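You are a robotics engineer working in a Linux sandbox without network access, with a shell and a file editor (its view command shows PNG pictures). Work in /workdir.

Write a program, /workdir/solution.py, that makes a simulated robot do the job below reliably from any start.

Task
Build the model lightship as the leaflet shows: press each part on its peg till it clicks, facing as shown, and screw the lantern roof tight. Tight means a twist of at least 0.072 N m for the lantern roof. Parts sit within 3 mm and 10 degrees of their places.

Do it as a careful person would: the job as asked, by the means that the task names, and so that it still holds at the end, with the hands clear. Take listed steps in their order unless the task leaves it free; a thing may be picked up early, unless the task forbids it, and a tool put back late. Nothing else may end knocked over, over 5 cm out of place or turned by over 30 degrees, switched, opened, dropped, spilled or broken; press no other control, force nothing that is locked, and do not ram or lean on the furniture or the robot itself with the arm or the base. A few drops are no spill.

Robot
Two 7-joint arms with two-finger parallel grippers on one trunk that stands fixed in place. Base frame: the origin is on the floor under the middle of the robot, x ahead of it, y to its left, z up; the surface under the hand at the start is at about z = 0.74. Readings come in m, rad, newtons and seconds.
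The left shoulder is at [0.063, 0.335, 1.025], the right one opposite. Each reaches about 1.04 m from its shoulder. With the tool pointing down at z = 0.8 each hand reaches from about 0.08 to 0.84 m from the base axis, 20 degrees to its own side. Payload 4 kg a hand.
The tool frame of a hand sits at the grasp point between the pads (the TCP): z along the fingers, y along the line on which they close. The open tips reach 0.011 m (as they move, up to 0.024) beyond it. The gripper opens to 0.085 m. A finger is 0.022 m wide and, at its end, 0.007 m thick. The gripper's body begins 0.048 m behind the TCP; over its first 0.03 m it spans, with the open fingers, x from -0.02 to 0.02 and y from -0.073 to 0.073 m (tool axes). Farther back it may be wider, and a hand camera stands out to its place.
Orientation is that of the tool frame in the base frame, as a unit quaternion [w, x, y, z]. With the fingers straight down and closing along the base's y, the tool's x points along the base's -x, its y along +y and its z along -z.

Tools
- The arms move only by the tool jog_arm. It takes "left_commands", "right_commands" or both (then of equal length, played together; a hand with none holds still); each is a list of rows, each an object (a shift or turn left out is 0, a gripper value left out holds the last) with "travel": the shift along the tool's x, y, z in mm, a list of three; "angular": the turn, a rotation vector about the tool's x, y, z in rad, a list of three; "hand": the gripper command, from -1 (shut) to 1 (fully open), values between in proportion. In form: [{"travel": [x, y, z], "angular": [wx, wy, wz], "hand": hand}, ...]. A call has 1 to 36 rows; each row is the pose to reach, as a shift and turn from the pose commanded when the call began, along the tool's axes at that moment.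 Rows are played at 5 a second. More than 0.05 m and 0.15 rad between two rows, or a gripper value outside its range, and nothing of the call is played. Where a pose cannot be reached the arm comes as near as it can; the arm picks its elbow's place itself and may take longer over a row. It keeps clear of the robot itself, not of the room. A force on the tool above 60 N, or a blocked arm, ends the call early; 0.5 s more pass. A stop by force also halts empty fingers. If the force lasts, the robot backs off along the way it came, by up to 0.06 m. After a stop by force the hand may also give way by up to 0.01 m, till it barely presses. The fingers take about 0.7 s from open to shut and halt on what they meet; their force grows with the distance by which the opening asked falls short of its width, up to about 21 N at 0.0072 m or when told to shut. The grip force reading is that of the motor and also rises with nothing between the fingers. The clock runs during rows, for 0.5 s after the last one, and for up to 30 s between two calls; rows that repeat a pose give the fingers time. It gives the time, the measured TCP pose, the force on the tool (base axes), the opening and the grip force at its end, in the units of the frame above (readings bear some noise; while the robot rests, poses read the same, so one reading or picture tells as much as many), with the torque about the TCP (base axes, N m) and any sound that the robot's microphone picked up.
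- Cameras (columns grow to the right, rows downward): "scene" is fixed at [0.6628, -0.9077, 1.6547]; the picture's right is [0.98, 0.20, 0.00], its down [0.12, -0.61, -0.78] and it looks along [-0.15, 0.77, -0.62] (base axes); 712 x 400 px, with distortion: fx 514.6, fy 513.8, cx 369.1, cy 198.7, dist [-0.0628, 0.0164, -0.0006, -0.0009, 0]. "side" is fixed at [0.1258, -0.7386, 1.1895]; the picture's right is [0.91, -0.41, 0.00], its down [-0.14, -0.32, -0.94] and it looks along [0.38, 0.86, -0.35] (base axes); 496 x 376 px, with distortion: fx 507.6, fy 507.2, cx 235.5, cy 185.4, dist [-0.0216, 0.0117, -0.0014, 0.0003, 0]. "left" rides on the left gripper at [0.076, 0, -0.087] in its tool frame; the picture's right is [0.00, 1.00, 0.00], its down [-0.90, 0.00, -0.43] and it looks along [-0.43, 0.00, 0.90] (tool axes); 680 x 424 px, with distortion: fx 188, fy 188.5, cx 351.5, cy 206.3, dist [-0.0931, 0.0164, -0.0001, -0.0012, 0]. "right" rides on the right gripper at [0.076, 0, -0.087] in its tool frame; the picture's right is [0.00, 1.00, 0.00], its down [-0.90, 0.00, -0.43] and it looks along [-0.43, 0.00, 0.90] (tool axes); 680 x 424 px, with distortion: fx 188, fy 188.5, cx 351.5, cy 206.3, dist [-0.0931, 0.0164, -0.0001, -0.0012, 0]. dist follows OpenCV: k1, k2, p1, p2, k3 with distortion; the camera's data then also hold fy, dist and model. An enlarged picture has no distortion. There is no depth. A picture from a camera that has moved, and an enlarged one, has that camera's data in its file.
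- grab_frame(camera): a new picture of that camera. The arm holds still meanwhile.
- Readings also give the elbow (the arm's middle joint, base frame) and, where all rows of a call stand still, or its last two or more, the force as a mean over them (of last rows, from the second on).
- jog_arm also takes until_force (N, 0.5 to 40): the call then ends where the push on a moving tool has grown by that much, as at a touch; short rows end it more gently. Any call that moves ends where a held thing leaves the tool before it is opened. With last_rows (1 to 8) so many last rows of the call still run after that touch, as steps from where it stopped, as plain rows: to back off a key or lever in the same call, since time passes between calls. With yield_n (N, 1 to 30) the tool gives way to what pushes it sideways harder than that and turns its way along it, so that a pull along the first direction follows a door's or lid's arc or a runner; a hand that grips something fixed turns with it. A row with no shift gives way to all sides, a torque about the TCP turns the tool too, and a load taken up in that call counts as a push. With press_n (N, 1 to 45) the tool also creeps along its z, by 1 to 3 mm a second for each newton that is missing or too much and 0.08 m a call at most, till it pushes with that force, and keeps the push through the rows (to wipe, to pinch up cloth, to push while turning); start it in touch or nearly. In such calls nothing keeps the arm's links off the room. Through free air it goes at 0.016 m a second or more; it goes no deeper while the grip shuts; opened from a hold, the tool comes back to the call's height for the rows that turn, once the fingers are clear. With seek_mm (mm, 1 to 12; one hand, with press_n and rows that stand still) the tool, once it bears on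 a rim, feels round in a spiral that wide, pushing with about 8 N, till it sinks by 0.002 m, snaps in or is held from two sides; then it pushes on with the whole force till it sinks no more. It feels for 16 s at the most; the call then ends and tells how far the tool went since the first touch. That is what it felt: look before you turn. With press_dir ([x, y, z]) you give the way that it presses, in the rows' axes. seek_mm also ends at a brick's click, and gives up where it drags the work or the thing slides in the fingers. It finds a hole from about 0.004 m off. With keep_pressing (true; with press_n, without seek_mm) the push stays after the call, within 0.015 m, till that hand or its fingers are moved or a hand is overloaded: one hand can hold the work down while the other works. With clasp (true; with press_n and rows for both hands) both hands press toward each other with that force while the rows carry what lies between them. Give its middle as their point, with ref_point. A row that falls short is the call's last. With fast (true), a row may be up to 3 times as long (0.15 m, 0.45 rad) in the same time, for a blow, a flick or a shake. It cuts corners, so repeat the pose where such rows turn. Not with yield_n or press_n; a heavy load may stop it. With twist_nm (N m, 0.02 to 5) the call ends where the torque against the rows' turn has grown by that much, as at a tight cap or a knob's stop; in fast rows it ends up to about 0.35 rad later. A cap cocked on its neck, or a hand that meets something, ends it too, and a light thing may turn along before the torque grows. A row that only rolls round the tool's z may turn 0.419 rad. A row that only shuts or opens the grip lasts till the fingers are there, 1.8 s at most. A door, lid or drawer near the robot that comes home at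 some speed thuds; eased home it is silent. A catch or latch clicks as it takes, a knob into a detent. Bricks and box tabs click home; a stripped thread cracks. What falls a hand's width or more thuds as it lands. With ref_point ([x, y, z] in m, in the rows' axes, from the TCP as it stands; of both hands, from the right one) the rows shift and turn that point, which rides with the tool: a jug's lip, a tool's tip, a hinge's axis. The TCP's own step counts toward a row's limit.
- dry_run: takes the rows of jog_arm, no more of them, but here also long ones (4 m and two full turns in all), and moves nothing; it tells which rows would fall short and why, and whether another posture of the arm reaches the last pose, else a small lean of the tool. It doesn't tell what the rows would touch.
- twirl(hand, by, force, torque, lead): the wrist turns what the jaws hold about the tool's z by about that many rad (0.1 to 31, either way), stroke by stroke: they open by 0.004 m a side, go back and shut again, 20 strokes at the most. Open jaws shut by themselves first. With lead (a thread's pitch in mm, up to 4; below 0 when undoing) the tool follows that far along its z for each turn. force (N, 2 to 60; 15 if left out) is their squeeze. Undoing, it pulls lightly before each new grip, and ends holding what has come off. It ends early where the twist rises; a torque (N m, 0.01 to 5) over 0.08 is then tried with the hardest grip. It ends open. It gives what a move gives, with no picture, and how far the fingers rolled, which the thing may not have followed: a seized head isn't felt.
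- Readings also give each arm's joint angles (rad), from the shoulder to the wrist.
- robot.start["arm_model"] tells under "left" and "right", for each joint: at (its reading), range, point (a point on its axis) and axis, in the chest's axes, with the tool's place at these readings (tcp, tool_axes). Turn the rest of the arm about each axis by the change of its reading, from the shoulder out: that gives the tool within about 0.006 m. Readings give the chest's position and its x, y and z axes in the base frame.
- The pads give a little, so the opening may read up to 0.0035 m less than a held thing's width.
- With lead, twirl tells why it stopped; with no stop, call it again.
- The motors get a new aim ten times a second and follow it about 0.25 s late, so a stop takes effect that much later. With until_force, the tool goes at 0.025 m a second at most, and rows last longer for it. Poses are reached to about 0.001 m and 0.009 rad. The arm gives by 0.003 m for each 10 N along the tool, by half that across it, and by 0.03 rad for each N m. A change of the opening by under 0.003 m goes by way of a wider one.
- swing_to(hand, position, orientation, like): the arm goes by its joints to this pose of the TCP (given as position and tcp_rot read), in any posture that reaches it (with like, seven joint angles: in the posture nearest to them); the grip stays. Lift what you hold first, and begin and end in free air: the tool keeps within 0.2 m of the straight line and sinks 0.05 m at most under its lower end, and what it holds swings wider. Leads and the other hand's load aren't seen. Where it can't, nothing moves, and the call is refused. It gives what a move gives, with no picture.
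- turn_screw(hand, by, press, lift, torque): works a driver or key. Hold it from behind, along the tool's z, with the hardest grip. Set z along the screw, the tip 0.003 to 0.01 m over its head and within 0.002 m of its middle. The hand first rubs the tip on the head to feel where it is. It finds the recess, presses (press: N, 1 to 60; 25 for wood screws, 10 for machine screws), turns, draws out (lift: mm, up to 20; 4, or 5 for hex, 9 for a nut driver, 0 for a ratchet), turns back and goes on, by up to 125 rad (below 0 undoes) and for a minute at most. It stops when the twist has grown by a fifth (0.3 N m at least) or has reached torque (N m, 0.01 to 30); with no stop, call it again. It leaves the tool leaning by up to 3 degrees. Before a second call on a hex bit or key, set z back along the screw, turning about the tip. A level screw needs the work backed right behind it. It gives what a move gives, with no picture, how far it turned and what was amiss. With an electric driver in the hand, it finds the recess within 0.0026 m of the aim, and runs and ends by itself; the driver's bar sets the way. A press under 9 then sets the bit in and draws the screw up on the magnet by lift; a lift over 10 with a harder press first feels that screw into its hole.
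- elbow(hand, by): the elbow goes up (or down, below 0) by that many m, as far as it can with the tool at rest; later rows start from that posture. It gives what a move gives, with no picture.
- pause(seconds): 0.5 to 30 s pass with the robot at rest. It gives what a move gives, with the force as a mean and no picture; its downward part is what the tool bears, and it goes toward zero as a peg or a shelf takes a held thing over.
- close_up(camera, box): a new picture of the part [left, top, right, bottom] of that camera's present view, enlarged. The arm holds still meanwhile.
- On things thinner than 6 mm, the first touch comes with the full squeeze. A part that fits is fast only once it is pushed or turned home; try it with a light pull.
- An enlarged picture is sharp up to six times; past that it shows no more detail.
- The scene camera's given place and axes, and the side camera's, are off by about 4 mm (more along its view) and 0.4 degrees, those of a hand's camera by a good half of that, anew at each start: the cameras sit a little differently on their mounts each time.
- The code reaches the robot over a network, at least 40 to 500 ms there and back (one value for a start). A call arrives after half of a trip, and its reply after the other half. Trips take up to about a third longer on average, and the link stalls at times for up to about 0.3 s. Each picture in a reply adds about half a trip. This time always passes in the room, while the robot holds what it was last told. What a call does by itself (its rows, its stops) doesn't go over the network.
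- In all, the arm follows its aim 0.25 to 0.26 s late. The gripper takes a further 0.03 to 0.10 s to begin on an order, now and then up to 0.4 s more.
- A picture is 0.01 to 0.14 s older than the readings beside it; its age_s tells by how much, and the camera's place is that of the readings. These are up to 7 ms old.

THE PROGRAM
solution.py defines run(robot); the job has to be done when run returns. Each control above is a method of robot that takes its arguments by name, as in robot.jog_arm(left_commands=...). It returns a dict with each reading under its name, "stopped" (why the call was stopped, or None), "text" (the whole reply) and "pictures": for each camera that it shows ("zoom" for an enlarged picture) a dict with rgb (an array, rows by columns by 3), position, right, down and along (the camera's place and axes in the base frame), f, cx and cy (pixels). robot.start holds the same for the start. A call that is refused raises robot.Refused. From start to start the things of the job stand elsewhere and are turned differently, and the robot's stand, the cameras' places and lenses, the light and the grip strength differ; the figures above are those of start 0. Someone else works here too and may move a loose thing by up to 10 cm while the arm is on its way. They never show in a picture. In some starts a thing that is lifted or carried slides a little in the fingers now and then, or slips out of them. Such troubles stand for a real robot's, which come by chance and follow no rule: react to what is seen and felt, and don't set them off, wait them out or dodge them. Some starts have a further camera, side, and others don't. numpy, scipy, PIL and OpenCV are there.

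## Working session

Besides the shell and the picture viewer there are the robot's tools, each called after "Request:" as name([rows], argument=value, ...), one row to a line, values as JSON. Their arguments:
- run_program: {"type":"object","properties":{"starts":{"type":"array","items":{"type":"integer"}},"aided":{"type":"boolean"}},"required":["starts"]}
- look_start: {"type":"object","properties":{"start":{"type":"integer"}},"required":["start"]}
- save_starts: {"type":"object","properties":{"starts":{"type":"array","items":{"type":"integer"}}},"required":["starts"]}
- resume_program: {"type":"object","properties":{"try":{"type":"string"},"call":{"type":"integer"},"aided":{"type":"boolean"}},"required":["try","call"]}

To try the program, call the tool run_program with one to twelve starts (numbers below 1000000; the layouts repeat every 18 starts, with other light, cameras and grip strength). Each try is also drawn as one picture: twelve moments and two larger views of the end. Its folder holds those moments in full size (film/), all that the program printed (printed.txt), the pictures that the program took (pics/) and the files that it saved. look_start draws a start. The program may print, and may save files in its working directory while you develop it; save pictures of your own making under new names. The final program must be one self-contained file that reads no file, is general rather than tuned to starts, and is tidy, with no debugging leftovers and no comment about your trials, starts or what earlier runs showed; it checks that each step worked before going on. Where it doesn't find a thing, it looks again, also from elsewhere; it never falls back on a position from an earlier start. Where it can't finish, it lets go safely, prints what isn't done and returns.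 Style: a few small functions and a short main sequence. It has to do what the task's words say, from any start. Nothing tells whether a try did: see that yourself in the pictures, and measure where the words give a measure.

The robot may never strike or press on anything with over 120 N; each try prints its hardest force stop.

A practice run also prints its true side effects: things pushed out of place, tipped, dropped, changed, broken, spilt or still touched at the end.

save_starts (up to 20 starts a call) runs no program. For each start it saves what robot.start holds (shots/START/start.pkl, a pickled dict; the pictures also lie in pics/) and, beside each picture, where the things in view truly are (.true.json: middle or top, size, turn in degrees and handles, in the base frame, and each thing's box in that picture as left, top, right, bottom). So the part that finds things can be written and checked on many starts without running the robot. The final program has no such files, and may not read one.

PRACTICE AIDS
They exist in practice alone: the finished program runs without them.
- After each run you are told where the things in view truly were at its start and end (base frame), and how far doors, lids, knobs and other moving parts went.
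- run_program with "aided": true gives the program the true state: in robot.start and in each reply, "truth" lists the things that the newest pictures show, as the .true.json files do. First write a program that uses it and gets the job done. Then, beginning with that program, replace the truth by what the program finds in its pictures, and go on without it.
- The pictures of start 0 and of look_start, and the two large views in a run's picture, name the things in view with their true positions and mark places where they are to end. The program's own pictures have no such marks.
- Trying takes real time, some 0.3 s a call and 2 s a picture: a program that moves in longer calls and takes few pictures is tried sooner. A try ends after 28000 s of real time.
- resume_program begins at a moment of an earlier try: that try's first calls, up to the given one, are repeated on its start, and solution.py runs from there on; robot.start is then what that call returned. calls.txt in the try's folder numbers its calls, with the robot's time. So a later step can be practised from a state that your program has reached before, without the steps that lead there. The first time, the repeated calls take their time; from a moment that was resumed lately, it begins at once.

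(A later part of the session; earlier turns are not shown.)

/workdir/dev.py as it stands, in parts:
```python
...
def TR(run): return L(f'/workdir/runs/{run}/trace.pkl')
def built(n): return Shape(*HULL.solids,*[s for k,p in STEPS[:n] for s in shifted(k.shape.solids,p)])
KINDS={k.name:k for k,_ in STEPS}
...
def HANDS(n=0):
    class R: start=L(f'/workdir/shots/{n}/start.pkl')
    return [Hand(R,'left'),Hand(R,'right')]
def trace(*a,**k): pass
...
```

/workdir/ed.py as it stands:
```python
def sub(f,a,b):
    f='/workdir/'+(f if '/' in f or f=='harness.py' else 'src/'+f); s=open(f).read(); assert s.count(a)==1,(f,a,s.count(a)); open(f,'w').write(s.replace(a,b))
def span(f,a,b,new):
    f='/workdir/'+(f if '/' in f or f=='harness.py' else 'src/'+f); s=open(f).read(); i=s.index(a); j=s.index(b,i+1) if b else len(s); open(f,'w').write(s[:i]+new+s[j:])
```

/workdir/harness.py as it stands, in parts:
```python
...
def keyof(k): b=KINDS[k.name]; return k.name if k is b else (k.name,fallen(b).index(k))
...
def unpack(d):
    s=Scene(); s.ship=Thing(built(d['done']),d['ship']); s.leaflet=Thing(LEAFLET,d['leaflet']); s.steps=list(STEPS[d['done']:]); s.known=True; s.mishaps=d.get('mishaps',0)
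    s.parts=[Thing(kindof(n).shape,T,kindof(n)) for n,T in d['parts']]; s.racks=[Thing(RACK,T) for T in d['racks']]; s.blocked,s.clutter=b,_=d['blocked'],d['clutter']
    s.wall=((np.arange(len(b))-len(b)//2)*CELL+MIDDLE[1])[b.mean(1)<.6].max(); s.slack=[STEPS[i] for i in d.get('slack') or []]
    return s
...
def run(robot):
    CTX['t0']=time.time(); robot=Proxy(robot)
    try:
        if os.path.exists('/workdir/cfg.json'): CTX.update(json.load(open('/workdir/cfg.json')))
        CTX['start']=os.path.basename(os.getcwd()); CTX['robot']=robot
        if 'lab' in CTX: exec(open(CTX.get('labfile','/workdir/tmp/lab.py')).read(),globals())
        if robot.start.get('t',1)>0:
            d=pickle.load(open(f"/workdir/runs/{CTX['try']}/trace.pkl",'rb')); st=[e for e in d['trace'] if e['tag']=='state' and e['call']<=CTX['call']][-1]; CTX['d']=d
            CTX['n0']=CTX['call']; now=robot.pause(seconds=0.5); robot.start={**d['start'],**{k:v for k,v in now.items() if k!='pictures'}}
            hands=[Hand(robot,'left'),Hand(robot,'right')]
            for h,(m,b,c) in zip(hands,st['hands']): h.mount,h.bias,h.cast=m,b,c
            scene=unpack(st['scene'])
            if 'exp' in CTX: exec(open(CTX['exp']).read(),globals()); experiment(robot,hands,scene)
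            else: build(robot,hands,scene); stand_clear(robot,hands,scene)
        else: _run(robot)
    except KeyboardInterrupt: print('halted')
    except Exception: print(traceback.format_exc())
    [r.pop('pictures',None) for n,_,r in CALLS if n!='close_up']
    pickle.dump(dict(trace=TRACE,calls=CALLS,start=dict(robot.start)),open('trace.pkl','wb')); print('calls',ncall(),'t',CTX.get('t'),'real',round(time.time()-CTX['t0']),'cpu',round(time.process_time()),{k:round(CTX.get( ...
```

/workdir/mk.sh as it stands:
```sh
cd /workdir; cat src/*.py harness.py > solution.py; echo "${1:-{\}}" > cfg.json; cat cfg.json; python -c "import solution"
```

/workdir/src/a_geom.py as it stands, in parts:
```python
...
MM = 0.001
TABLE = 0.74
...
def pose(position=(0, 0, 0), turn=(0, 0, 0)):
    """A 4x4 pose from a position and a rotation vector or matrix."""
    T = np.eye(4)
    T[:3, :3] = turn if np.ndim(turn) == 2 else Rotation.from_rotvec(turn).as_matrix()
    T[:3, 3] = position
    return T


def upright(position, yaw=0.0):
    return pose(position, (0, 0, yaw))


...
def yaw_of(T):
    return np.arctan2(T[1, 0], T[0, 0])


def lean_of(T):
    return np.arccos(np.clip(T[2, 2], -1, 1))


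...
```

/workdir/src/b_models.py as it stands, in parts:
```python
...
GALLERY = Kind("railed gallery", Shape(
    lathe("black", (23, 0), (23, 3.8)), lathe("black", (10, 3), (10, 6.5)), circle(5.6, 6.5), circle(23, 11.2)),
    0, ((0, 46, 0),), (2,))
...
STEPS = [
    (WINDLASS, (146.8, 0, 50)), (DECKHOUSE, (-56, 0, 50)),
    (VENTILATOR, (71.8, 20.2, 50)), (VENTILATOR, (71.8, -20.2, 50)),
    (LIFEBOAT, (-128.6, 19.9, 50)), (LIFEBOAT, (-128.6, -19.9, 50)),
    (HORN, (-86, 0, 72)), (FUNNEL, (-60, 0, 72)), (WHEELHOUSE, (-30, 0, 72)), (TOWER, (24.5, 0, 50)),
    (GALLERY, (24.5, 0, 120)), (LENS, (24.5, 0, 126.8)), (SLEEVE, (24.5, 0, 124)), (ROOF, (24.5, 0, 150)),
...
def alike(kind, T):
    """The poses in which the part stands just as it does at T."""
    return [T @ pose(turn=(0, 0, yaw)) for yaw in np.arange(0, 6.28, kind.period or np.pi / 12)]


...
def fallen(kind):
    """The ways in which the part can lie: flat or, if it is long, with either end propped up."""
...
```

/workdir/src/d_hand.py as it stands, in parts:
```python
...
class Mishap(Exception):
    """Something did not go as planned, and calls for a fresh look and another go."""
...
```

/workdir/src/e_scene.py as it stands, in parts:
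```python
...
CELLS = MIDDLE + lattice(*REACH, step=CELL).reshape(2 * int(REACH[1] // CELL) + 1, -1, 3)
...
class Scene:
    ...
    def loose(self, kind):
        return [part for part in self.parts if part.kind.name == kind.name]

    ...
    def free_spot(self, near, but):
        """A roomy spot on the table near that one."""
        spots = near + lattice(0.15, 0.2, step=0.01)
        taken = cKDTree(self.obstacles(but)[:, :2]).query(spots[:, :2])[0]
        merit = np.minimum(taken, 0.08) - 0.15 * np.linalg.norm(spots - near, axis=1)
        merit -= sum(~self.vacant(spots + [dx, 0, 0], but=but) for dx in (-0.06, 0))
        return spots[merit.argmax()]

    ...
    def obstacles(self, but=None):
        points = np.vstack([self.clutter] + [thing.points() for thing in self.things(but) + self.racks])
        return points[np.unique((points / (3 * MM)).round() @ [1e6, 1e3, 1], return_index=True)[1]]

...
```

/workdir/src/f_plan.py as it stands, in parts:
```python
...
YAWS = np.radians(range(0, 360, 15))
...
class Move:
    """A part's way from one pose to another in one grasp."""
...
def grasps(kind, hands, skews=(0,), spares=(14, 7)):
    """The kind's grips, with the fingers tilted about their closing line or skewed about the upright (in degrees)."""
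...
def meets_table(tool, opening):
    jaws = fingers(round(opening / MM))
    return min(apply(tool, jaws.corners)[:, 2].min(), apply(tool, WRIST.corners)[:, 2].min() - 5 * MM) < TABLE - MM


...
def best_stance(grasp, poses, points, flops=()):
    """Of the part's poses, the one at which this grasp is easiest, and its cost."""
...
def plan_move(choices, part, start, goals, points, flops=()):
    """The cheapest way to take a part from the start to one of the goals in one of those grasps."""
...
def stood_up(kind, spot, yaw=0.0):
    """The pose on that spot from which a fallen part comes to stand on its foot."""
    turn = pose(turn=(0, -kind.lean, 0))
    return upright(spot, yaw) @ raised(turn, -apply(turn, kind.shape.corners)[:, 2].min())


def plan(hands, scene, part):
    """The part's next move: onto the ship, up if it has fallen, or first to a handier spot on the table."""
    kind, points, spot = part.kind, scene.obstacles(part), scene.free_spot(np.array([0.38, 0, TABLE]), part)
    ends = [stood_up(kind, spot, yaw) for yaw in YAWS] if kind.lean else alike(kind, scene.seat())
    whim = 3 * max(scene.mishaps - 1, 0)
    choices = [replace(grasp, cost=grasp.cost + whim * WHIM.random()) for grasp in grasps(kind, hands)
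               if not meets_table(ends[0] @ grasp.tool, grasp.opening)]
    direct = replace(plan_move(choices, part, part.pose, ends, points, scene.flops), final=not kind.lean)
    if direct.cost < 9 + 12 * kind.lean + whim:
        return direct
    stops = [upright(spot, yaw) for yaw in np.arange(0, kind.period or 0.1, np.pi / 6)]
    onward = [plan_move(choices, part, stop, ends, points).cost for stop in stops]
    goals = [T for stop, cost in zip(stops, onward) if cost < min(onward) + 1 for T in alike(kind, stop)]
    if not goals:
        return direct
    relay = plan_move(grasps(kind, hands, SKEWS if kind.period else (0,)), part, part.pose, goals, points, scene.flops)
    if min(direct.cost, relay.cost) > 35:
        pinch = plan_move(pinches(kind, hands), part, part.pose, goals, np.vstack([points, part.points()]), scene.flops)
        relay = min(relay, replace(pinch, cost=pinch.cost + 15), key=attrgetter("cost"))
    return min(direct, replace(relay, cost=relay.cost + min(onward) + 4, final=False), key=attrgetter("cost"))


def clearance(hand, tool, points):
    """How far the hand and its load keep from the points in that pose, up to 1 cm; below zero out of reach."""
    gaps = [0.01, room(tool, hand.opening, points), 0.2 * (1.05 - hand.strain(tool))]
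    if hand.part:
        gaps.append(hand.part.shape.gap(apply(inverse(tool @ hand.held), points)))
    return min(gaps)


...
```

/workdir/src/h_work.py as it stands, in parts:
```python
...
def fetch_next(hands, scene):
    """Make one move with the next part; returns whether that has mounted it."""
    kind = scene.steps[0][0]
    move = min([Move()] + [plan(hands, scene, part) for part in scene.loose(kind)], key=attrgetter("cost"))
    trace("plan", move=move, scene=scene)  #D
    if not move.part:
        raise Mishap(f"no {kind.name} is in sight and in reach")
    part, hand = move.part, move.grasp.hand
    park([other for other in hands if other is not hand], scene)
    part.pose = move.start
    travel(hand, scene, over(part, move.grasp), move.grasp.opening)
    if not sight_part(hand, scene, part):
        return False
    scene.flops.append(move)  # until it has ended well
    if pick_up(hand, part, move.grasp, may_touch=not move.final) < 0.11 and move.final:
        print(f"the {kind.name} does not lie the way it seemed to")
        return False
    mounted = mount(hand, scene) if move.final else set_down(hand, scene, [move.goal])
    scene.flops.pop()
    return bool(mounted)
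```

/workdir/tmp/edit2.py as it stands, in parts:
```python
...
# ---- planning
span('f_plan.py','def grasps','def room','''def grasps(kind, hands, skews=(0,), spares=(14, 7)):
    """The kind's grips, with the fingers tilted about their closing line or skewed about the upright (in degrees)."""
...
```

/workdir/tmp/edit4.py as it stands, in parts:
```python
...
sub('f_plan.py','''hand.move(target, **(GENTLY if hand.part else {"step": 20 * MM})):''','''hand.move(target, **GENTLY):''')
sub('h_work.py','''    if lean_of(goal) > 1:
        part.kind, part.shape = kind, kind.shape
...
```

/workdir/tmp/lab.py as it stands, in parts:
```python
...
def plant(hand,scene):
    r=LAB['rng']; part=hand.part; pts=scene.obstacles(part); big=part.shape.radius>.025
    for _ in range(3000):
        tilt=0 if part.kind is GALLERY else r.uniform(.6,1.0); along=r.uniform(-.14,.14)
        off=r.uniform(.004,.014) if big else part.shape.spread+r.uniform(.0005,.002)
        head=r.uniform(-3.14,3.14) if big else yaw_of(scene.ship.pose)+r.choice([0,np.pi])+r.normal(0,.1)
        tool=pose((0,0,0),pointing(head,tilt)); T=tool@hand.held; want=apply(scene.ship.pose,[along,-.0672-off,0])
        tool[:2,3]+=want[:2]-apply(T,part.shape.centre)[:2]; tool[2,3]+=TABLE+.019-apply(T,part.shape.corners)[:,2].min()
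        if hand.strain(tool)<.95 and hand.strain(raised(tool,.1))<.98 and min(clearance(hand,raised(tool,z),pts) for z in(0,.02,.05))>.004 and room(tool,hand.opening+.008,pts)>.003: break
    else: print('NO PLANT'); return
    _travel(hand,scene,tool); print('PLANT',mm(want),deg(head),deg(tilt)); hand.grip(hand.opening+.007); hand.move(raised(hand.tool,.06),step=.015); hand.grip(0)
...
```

```bash
cd /workdir; export OMP_NUM_THREADS=1 OPENBLAS_NUM_THREADS=1; cat > tmp/x10.py <<'EOF'
exec(open('dev.py').read())
d=TR('039_start1'); e=[e for e in d['trace'] if e['tag']=='scene'][2]['scene']; hands=HANDS(1)
sc=unpack({**e,'slack':[]}); sc.steps=list(STEPS[10:]); sc.ship.shape=built(10)
g=sc.loose(GALLERY)[0]; k=g.kind; print(keyof(k),k.lean,k.grips,k.heights,len(list(grasps(k,hands))))
for label in('crowded','real'):
    if label=='real': sc.parts=[p for p in sc.parts if any(p.kind.name==s[0].name for s in sc.steps)]
    t=time.time(); m=plan(hands,sc,g); spot=sc.free_spot(np.array([.38,0,TABLE]),g); print(label,len(sc.parts),m.cost,m.final,spot,time.time()-t)
    ends=[stood_up(k,spot,y) for y in YAWS]; ch=[x for x in grasps(k,hands) if not meets_table(ends[0]@x.tool,x.opening)]
    print(len(ch),[(x.hand.side,round(x.cost,1),round(float(best_stance(x,alike(k,g.pose),sc.obstacles(g))[0]),1),round(float(best_stance(x,ends,sc.obstacles(g))[0]),1)) for x in ch][:12])
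EOF
python tmp/x10.py
```

```text
('railed gallery', 0) 1.83 ((90, np.float64(45.90628179249462), np.float64(-0.4750003111437806)), (90, np.float64(45.90628179249462), np.float64(2.0249996888562194)), (90, np.float64(45.90628179249462), np.float64(-2.9750003111437806)), (90, np.float64(45.90628179249462), np.float64(4.524999688856219)), (90, np.float64(45.90628179249462), np.float64(-5.475000311143781)), (90, np.float64(45.90628179249462), np.float64(7.024999688856219)), (90, np.float64(45.63055748728961), np.float64(-7.975000311143781)), (90, np.float64(45.37241621790944), np.float64(9.52499968885622)), (90, np.float64(45.08494151611099), np.float64(-10.47500031114378)), (90, np.float64(44.08153832544112), np.float64(12.02499968885622)), (90, np.float64(42.57309348310435), np.float64(-12.97500031114378)), (90, np.float64(42.07477231534533), np.float64(14.52499968885622)), (90, np.float64(41.204377079403905), np.float64(-15.47500031114378)), (90, np.float64(40.37799373431069), np.float64(17.02499968885622)), (90, np.float64(39.76133573420966), np.float64(-17.97500031114378)), (90, np.float64(37.52721001633262), np.float64(19.52499968885622)), (90, np.float64(35.92596070845535), np.float64(-20.47500031114378)), (90, np.float64(34.05429547149612), np.float64(22.02499968885622)), (90, np.float64(32.03924130364323), np.float64(-22.97500031114378))) (1.5,) 1056
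crowded 16 inf False [0.36 0.03 0.74] 24.90876054763794
72 [('left', np.float64(23.2), inf, inf), ('left', np.float64(22.6), inf, inf), ('left', np.float64(24.6), inf, inf), ('left', np.float64(24.0), inf, inf), ('left', np.float64(24.8), inf, 1.1), ('left', np.float64(23.6), inf, 4.4), ('left', np.float64(22.4), inf, 11.4), ('left', np.float64(13.2), inf, inf), ('left', np.float64(12.0), inf, inf), ('left', np.float64(11.7), inf, inf), ('left', np.float64(11.7), inf, inf), ('left', np.float64(26.2), inf, 1.1)]
real 7 inf False [0.36 0.02 0.74] 23.811153173446655
72 [('left', np.float64(23.2), inf, inf), ('left', np.float64(22.6), inf, inf), ('left', np.float64(24.6), inf, inf), ('left', np.float64(24.0), inf, inf), ('left', np.float64(24.8), inf, 3.0), ('left', np.float64(23.6), inf, 10.9), ('left', np.float64(22.4), inf, inf), ('left', np.float64(13.2), inf, inf), ('left', np.float64(12.0), inf, inf), ('left', np.float64(11.7), inf, inf), ('left', np.float64(11.7), inf, inf), ('left', np.float64(26.2), inf, 3.0)]
```

```bash
cd /workdir; export OMP_NUM_THREADS=1 OPENBLAS_NUM_THREADS=1; cat > tmp/x10.py <<'EOF'
exec(open('dev.py').read())
d=TR('039_start1'); e=[e for e in d['trace'] if e['tag']=='scene'][2]['scene']; hands=HANDS(1)
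sc=unpack({**e,'slack':[]}); sc.steps=list(STEPS[10:]); sc.ship.shape=built(10)
g=sc.loose(GALLERY)[0]; k=g.kind
sc.parts=[p for p in sc.parts if any(p.kind.name==s[0].name for s in sc.steps)]
print([(p.kind.name,p.pose[:2,3].round(3).tolist()) for p in sc.parts], 'near', CELLS[0,sc.blocked.mean(0)<.6,0].min())
spot=sc.free_spot(np.array([.38,0,TABLE]),g); pts=sc.obstacles(g)
ends=[stood_up(k,spot,y) for y in YAWS]; ch=[x for x in grasps(k,hands) if not meets_table(ends[0]@x.tool,x.opening)]
seen=set()
for x in ch:
    key=(x.hand.side,round(np.degrees(np.pi-lean_of(x.tool))),round(x.opening/MM))
    if key in seen: continue
    seen.add(key)
    print(key,round(np.degrees(np.pi-lean_of(ends[0]@x.tool))),'table at pick',meets_table(g.pose@x.tool,x.opening),[round(float(best_stance(x,P,q)[0]),1) for P in (alike(k,g.pose),ends) for q in (pts,pts[:0])])
EOF
python tmp/x10.py
```

```text
[('mast', [0.508, -0.24]), ('mast', [0.444, -0.24]), ('railed gallery', [0.355, -0.017]), ('lantern roof', [0.61, -0.196]), ('beacon lens', [0.352, -0.074]), ('buoy', [0.276, -0.13]), ('lantern sleeve', [0.372, -0.23])] near 0.18599999999999994
('left', 48, 60) 57 table at pick False [inf, 2.7, inf, 0.3]
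('left', 48, 53) 57 table at pick False [inf, 2.7, inf, 0.3]
('left', 56, 60) 49 table at pick False [inf, 2.9, 3.0, 0.3]
('left', 56, 53) 49 table at pick False [inf, 2.9, 3.0, 0.3]
('left', 40, 60) 65 table at pick False [2.2, 0.3, inf, 3.1]
('left', 40, 53) 65 table at pick False [2.2, 0.3, inf, 3.1]
('left', 32, 60) 73 table at pick False [0.7, 0.2, inf, 3.3]
('left', 32, 53) 73 table at pick False [0.7, 0.2, inf, 3.3]
('right', 48, 60) 57 table at pick False [inf, 3.0, inf, 0.4]
('right', 48, 53) 57 table at pick False [inf, 3.0, inf, 0.4]
('right', 56, 60) 49 table at pick False [inf, 3.2, 1.0, 0.4]
('right', 56, 53) 49 table at pick False [inf, 3.2, 1.0, 0.4]
('right', 40, 60) 65 table at pick False [11.3, 0.2, inf, 2.7]
('right', 40, 53) 65 table at pick False [12.7, 0.2, inf, 2.7]
('right', 32, 60) 73 table at pick False [1.8, 0.2, inf, 2.8]
('right', 32, 53) 73 table at pick False [1.8, 0.2, inf, 2.8]
```

```bash
cd /workdir; export OMP_NUM_THREADS=1 OPENBLAS_NUM_THREADS=1; cat > tmp/ed1.py <<'EOF'
from ed import *
sub('f_plan.py','''def plan(hands, scene, part):
    """The part's next move: onto the ship, up if it has fallen, or first to a handier spot on the table."""
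    kind, points, spot = part.kind, scene.obstacles(part), scene.free_spot(np.array([0.38, 0, TABLE]), part)
''','''def plan_via(hands, scene, part, spot):
    """The part's next move: onto the ship, up if it has fallen, or first to that handier spot on the table."""
    kind, points = part.kind, scene.obstacles(part)
''')
sub('f_plan.py','''def clearance(hand''','''def plan(hands, scene):
    """The best move with a part for the next step; where it needs room on the table, several spots are tried."""
    parts = scene.loose(scene.steps[0][0])
    for y in (0, 0.3, -0.2) if parts else ():
        moves = [plan_via(hands, scene, part, scene.free_spot(np.array([0.38, y, TABLE]), part)) for part in parts]
        if any(move.part for move in moves):
            return min(moves, key=attrgetter("cost"))
    scene.false_finds += parts
    raise Mishap(f"no {scene.steps[0][0].name} is in sight and in reach")


def clearance(hand''')
sub('h_work.py','''    kind = scene.steps[0][0]
    move = min([Move()] + [plan(hands, scene, part) for part in scene.loose(kind)], key=attrgetter("cost"))
    trace("plan", move=move, scene=scene)  #D
    if not move.part:
        raise Mishap(f"no {kind.name} is in sight and in reach")
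''','''    move = plan(hands, scene)
    trace("plan", move=move, scene=scene)  #D
''')
sub('h_work.py','print(f"the {kind.name} does not lie the way it seemed to")','print(f"the {part.kind.name} does not lie the way it seemed to")')
sub('tmp/lab.py',"""        head=r.uniform(-3.14,3.14) if big else yaw_of(scene.ship.pose)+r.choice([0,np.pi])+r.normal(0,.1)
""","""        head=r.uniform(-3.14,3.14) if big else yaw_of(scene.ship.pose)+r.choice([0,np.pi])+r.normal(0,.1); zz=.019
        if CTX.get('strip'): tilt,off,head,zz=0,-r.uniform(.008,.02),r.uniform(-1.6,1.6),.062
""")
sub('tmp/lab.py',"TABLE+.019-apply","TABLE+zz-apply")
EOF
PYTHONPATH=. python tmp/ed1.py; cat > tmp/x10.py <<'EOF'
exec(open('dev.py').read())
for run,n,name,done in (('039_start1',2,'railed gallery',10),('039_start5',2,'ventilator',3),('039_start7',1,'ventilator',3),('039_start2',1,'lifeboat',5),('039_start4',3,'lifeboat',5))[int(sys.argv[1])::2]:
    d=TR(run); e=[e for e in d['trace'] if e['tag']=='scene'][n]['scene']; hands=HANDS(int(run[9:])); del d
    sc=unpack({**e,'slack':[]}); sc.steps=list(STEPS[done:]); sc.ship.shape=built(done)
    sc.parts=[p for p in sc.parts if any(p.kind.name==s[0].name for s in sc.steps) and (p.kind.name!=name or p.kind.lean or p.pose[2,3]>.75)]
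    for it in range(3):
        t=time.time(); g=sc.loose(KINDS[name])[0]
        try: m=plan(hands,sc)
        except Mishap as x: print(run,keyof(g.kind),g.pose[:3,3],x,round(time.time()-t)); break
        print(run,keyof(g.kind),g.pose[:3,3],'cost',round(m.cost,1),m.final,m.grasp.hand.side,'tilt',round(np.degrees(np.pi-lean_of(m.grasp.tool))),'to',m.goal[:3,3],round(lean_of(m.goal),2),round(time.time()-t),'s',flush=True)
        if m.final or lean_of(m.goal)>.1: break
        g.pose=m.goal
EOF
(python tmp/x10.py 0 > tmp/xa.txt 2>&1 &); python tmp/x10.py 1 > tmp/xb.txt 2>&1; while pgrep -f x10.py >/dev/null; do sleep 2; done; cat tmp/xa.txt tmp/xb.txt
```

```text
039_start1 ('railed gallery', 0) [ 0.355 -0.017  0.74 ] no railed gallery is in sight and in reach 49
039_start7 ('ventilator', 0) [ 0.534 -0.061  0.754] cost 45.2 False left tilt 0 to [0.43 0.08 0.74] 0.0 80 s
039_start7 ('ventilator', 0) [0.43 0.08 0.74] cost 12.5 False left tilt 40 to [0.43  0.08  0.758] 1.57 2 s
039_start4 ('lifeboat', 0) [0.441 0.19  0.74 ] cost 27.0 False left tilt 8 to [0.37 0.   0.74] 0.0 48 s
039_start4 ('lifeboat', 0) [0.37 0.   0.74] cost 9.1 False right tilt 24 to [0.37  0.    0.746] 1.16 3 s
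039_start5 ventilator [ 0.556 -0.045  0.754] cost 12.6 True left tilt 8 to [ 0.588 -0.036  0.79 ] 0.0 5 s
039_start2 ('lifeboat', 1) [0.533 0.289 0.74 ] cost 31.2 False left tilt 0 to [0.34 0.09 0.74] 0.0 27 s
039_start2 ('lifeboat', 1) [0.34 0.09 0.74] cost 18.7 False left tilt 32 to [0.34  0.09  0.746] 1.2 4 s
```

```bash
cd /workdir; export OMP_NUM_THREADS=1 OPENBLAS_NUM_THREADS=1; cat > tmp/x11.py <<'EOF'
exec(open('dev.py').read())
run=sys.argv[1]
d=TR(run); e=[e for e in d['trace'] if e['tag']=='scene'][0]['scene']; hands=HANDS(int(run[9:])); del d
sc=unpack({**e,'slack':[]}); sc.steps=list(STEPS[10:]); sc.ship.shape=built(10)
sc.parts=[p for p in sc.parts if any(p.kind.name==s[0].name for s in sc.steps)]
g=sc.loose(GALLERY)[0]; k=g.kind=fallen(GALLERY)[0]; g.shape=k.shape; pts=sc.obstacles(g); print(run,sc.ship.pose[:2,3],sc.wall)
for near in [(.38,0),(.38,.3),(.38,-.2),(.5,.35),(.6,.35),(.45,.2),(.45,-.15),(.5,-.3)]:
    spot=sc.free_spot(np.array([*near,TABLE]),g)
    ends=[stood_up(k,spot,y) for y in YAWS]; ch=[x for x in grasps(k,hands) if not meets_table(ends[0]@x.tool,x.opening)]
    m=plan_move(ch,g,upright(spot),ends,pts); print(near,spot[:2],round(m.cost,1),m.grasp and m.grasp.hand.side,flush=True)
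EOF
(python tmp/x11.py 039_start1 > tmp/xa.txt 2>&1; python tmp/x11.py 039_start5 >> tmp/xa.txt 2>&1) & (python tmp/x11.py 039_start10 > tmp/xb.txt 2>&1; python tmp/x11.py 039_start2 >> tmp/xb.txt 2>&1); wait; cat tmp/xa.txt tmp/xb.txt
```

```text
039_start1 [0.507 0.009] 0.478
(0.38, 0) [0.36 0.02] inf None
(0.38, 0.3) [0.38 0.3 ] inf None
(0.38, -0.2) [ 0.28 -0.22] inf None
(0.5, 0.35) [0.5  0.35] 18.2 left
(0.6, 0.35) [0.59 0.35] 19.3 left
(0.45, 0.2) [0.37 0.24] inf None
(0.45, -0.15) [ 0.37 -0.15] inf None
(0.5, -0.3) [ 0.46 -0.34] 27.1 right
039_start5 [0.605 0.036] 0.478
(0.38, 0) [0.37 0.  ] 12.4 left
(0.38, 0.3) [0.38 0.3 ] inf None
(0.38, -0.2) [ 0.45 -0.2 ] 16.1 right
(0.5, 0.35) [0.5  0.35] 15.7 left
(0.6, 0.35) [0.6  0.35] inf None
(0.45, 0.2) [0.45 0.2 ] 12.5 left
(0.45, -0.15) [ 0.45 -0.2 ] 16.1 right
(0.5, -0.3) [ 0.48 -0.32] 12.4 right
039_start10 [0.471 0.099] 0.526
(0.38, 0) [0.32 0.  ] inf None
(0.38, 0.3) [0.33 0.33] inf None
(0.38, -0.2) [ 0.37 -0.26] inf None
(0.5, 0.35) [0.5  0.39] 27.7 left
(0.6, 0.35) [0.59 0.37] 30.7 left
(0.45, 0.2) [0.32 0.3 ] inf None
(0.45, -0.15) [ 0.41 -0.28] inf None
(0.5, -0.3) [ 0.46 -0.3 ] inf None
039_start2 [0.49 0.03] 0.478
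(0.38, 0) [0.34 0.04] 19.6 left
(0.38, 0.3) [0.38 0.3 ] inf None
(0.38, -0.2) [ 0.35 -0.2 ] inf None
(0.5, 0.35) [0.5  0.35] 24.5 left
(0.6, 0.35) [0.6  0.35] inf None
(0.45, 0.2) [0.34 0.2 ] inf None
(0.45, -0.15) [ 0.34 -0.15] inf None
(0.5, -0.3) [ 0.44 -0.34] inf None
```

```bash
cd /workdir; export OMP_NUM_THREADS=1 OPENBLAS_NUM_THREADS=1; cat > tmp/ed1.py <<'EOF'
from ed import *
sub('f_plan.py','''    for y in (0, 0.3, -0.2) if parts else ():
        moves = [plan_via(hands, scene, part, scene.free_spot(np.array([0.38, y, TABLE]), part)) for part in parts]
''','''    for near in np.array([(0.38, 0, TABLE), (0.5, 0.35, TABLE), (0.5, -0.3, TABLE)]):
        moves = [plan_via(hands, scene, part, scene.free_spot(near, part)) for part in parts]
''')
EOF
PYTHONPATH=. python tmp/ed1.py; sed -i 's/^for run,n,name,done in (\(.*\))\[int(sys.argv\[1\])::2\]:/for run,n,name,done in (\1)[:1]:/' tmp/x10.py; python tmp/x10.py 0; rm -f tmp/labturn; bash mk.sh '{"halt":4,"cap":1300,"strip":1,"edge":[0,1,2,3,4,5],"lab":[[2,-3],[3,-2],[4,-5],[0,1],[1,0],[5,-4]]}'
```

```text
039_start1 ('railed gallery', 0) [ 0.355 -0.017  0.74 ] cost 19.9 False left tilt 40 to [0.5   0.35  0.765] 1.83 30 s
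{"halt":4,"cap":1300,"strip":1,"edge":[0,1,2,3,4,5],"lab":[[2,-3],[3,-2],[4,-5],[0,1],[1,0],[5,-4]]}
```

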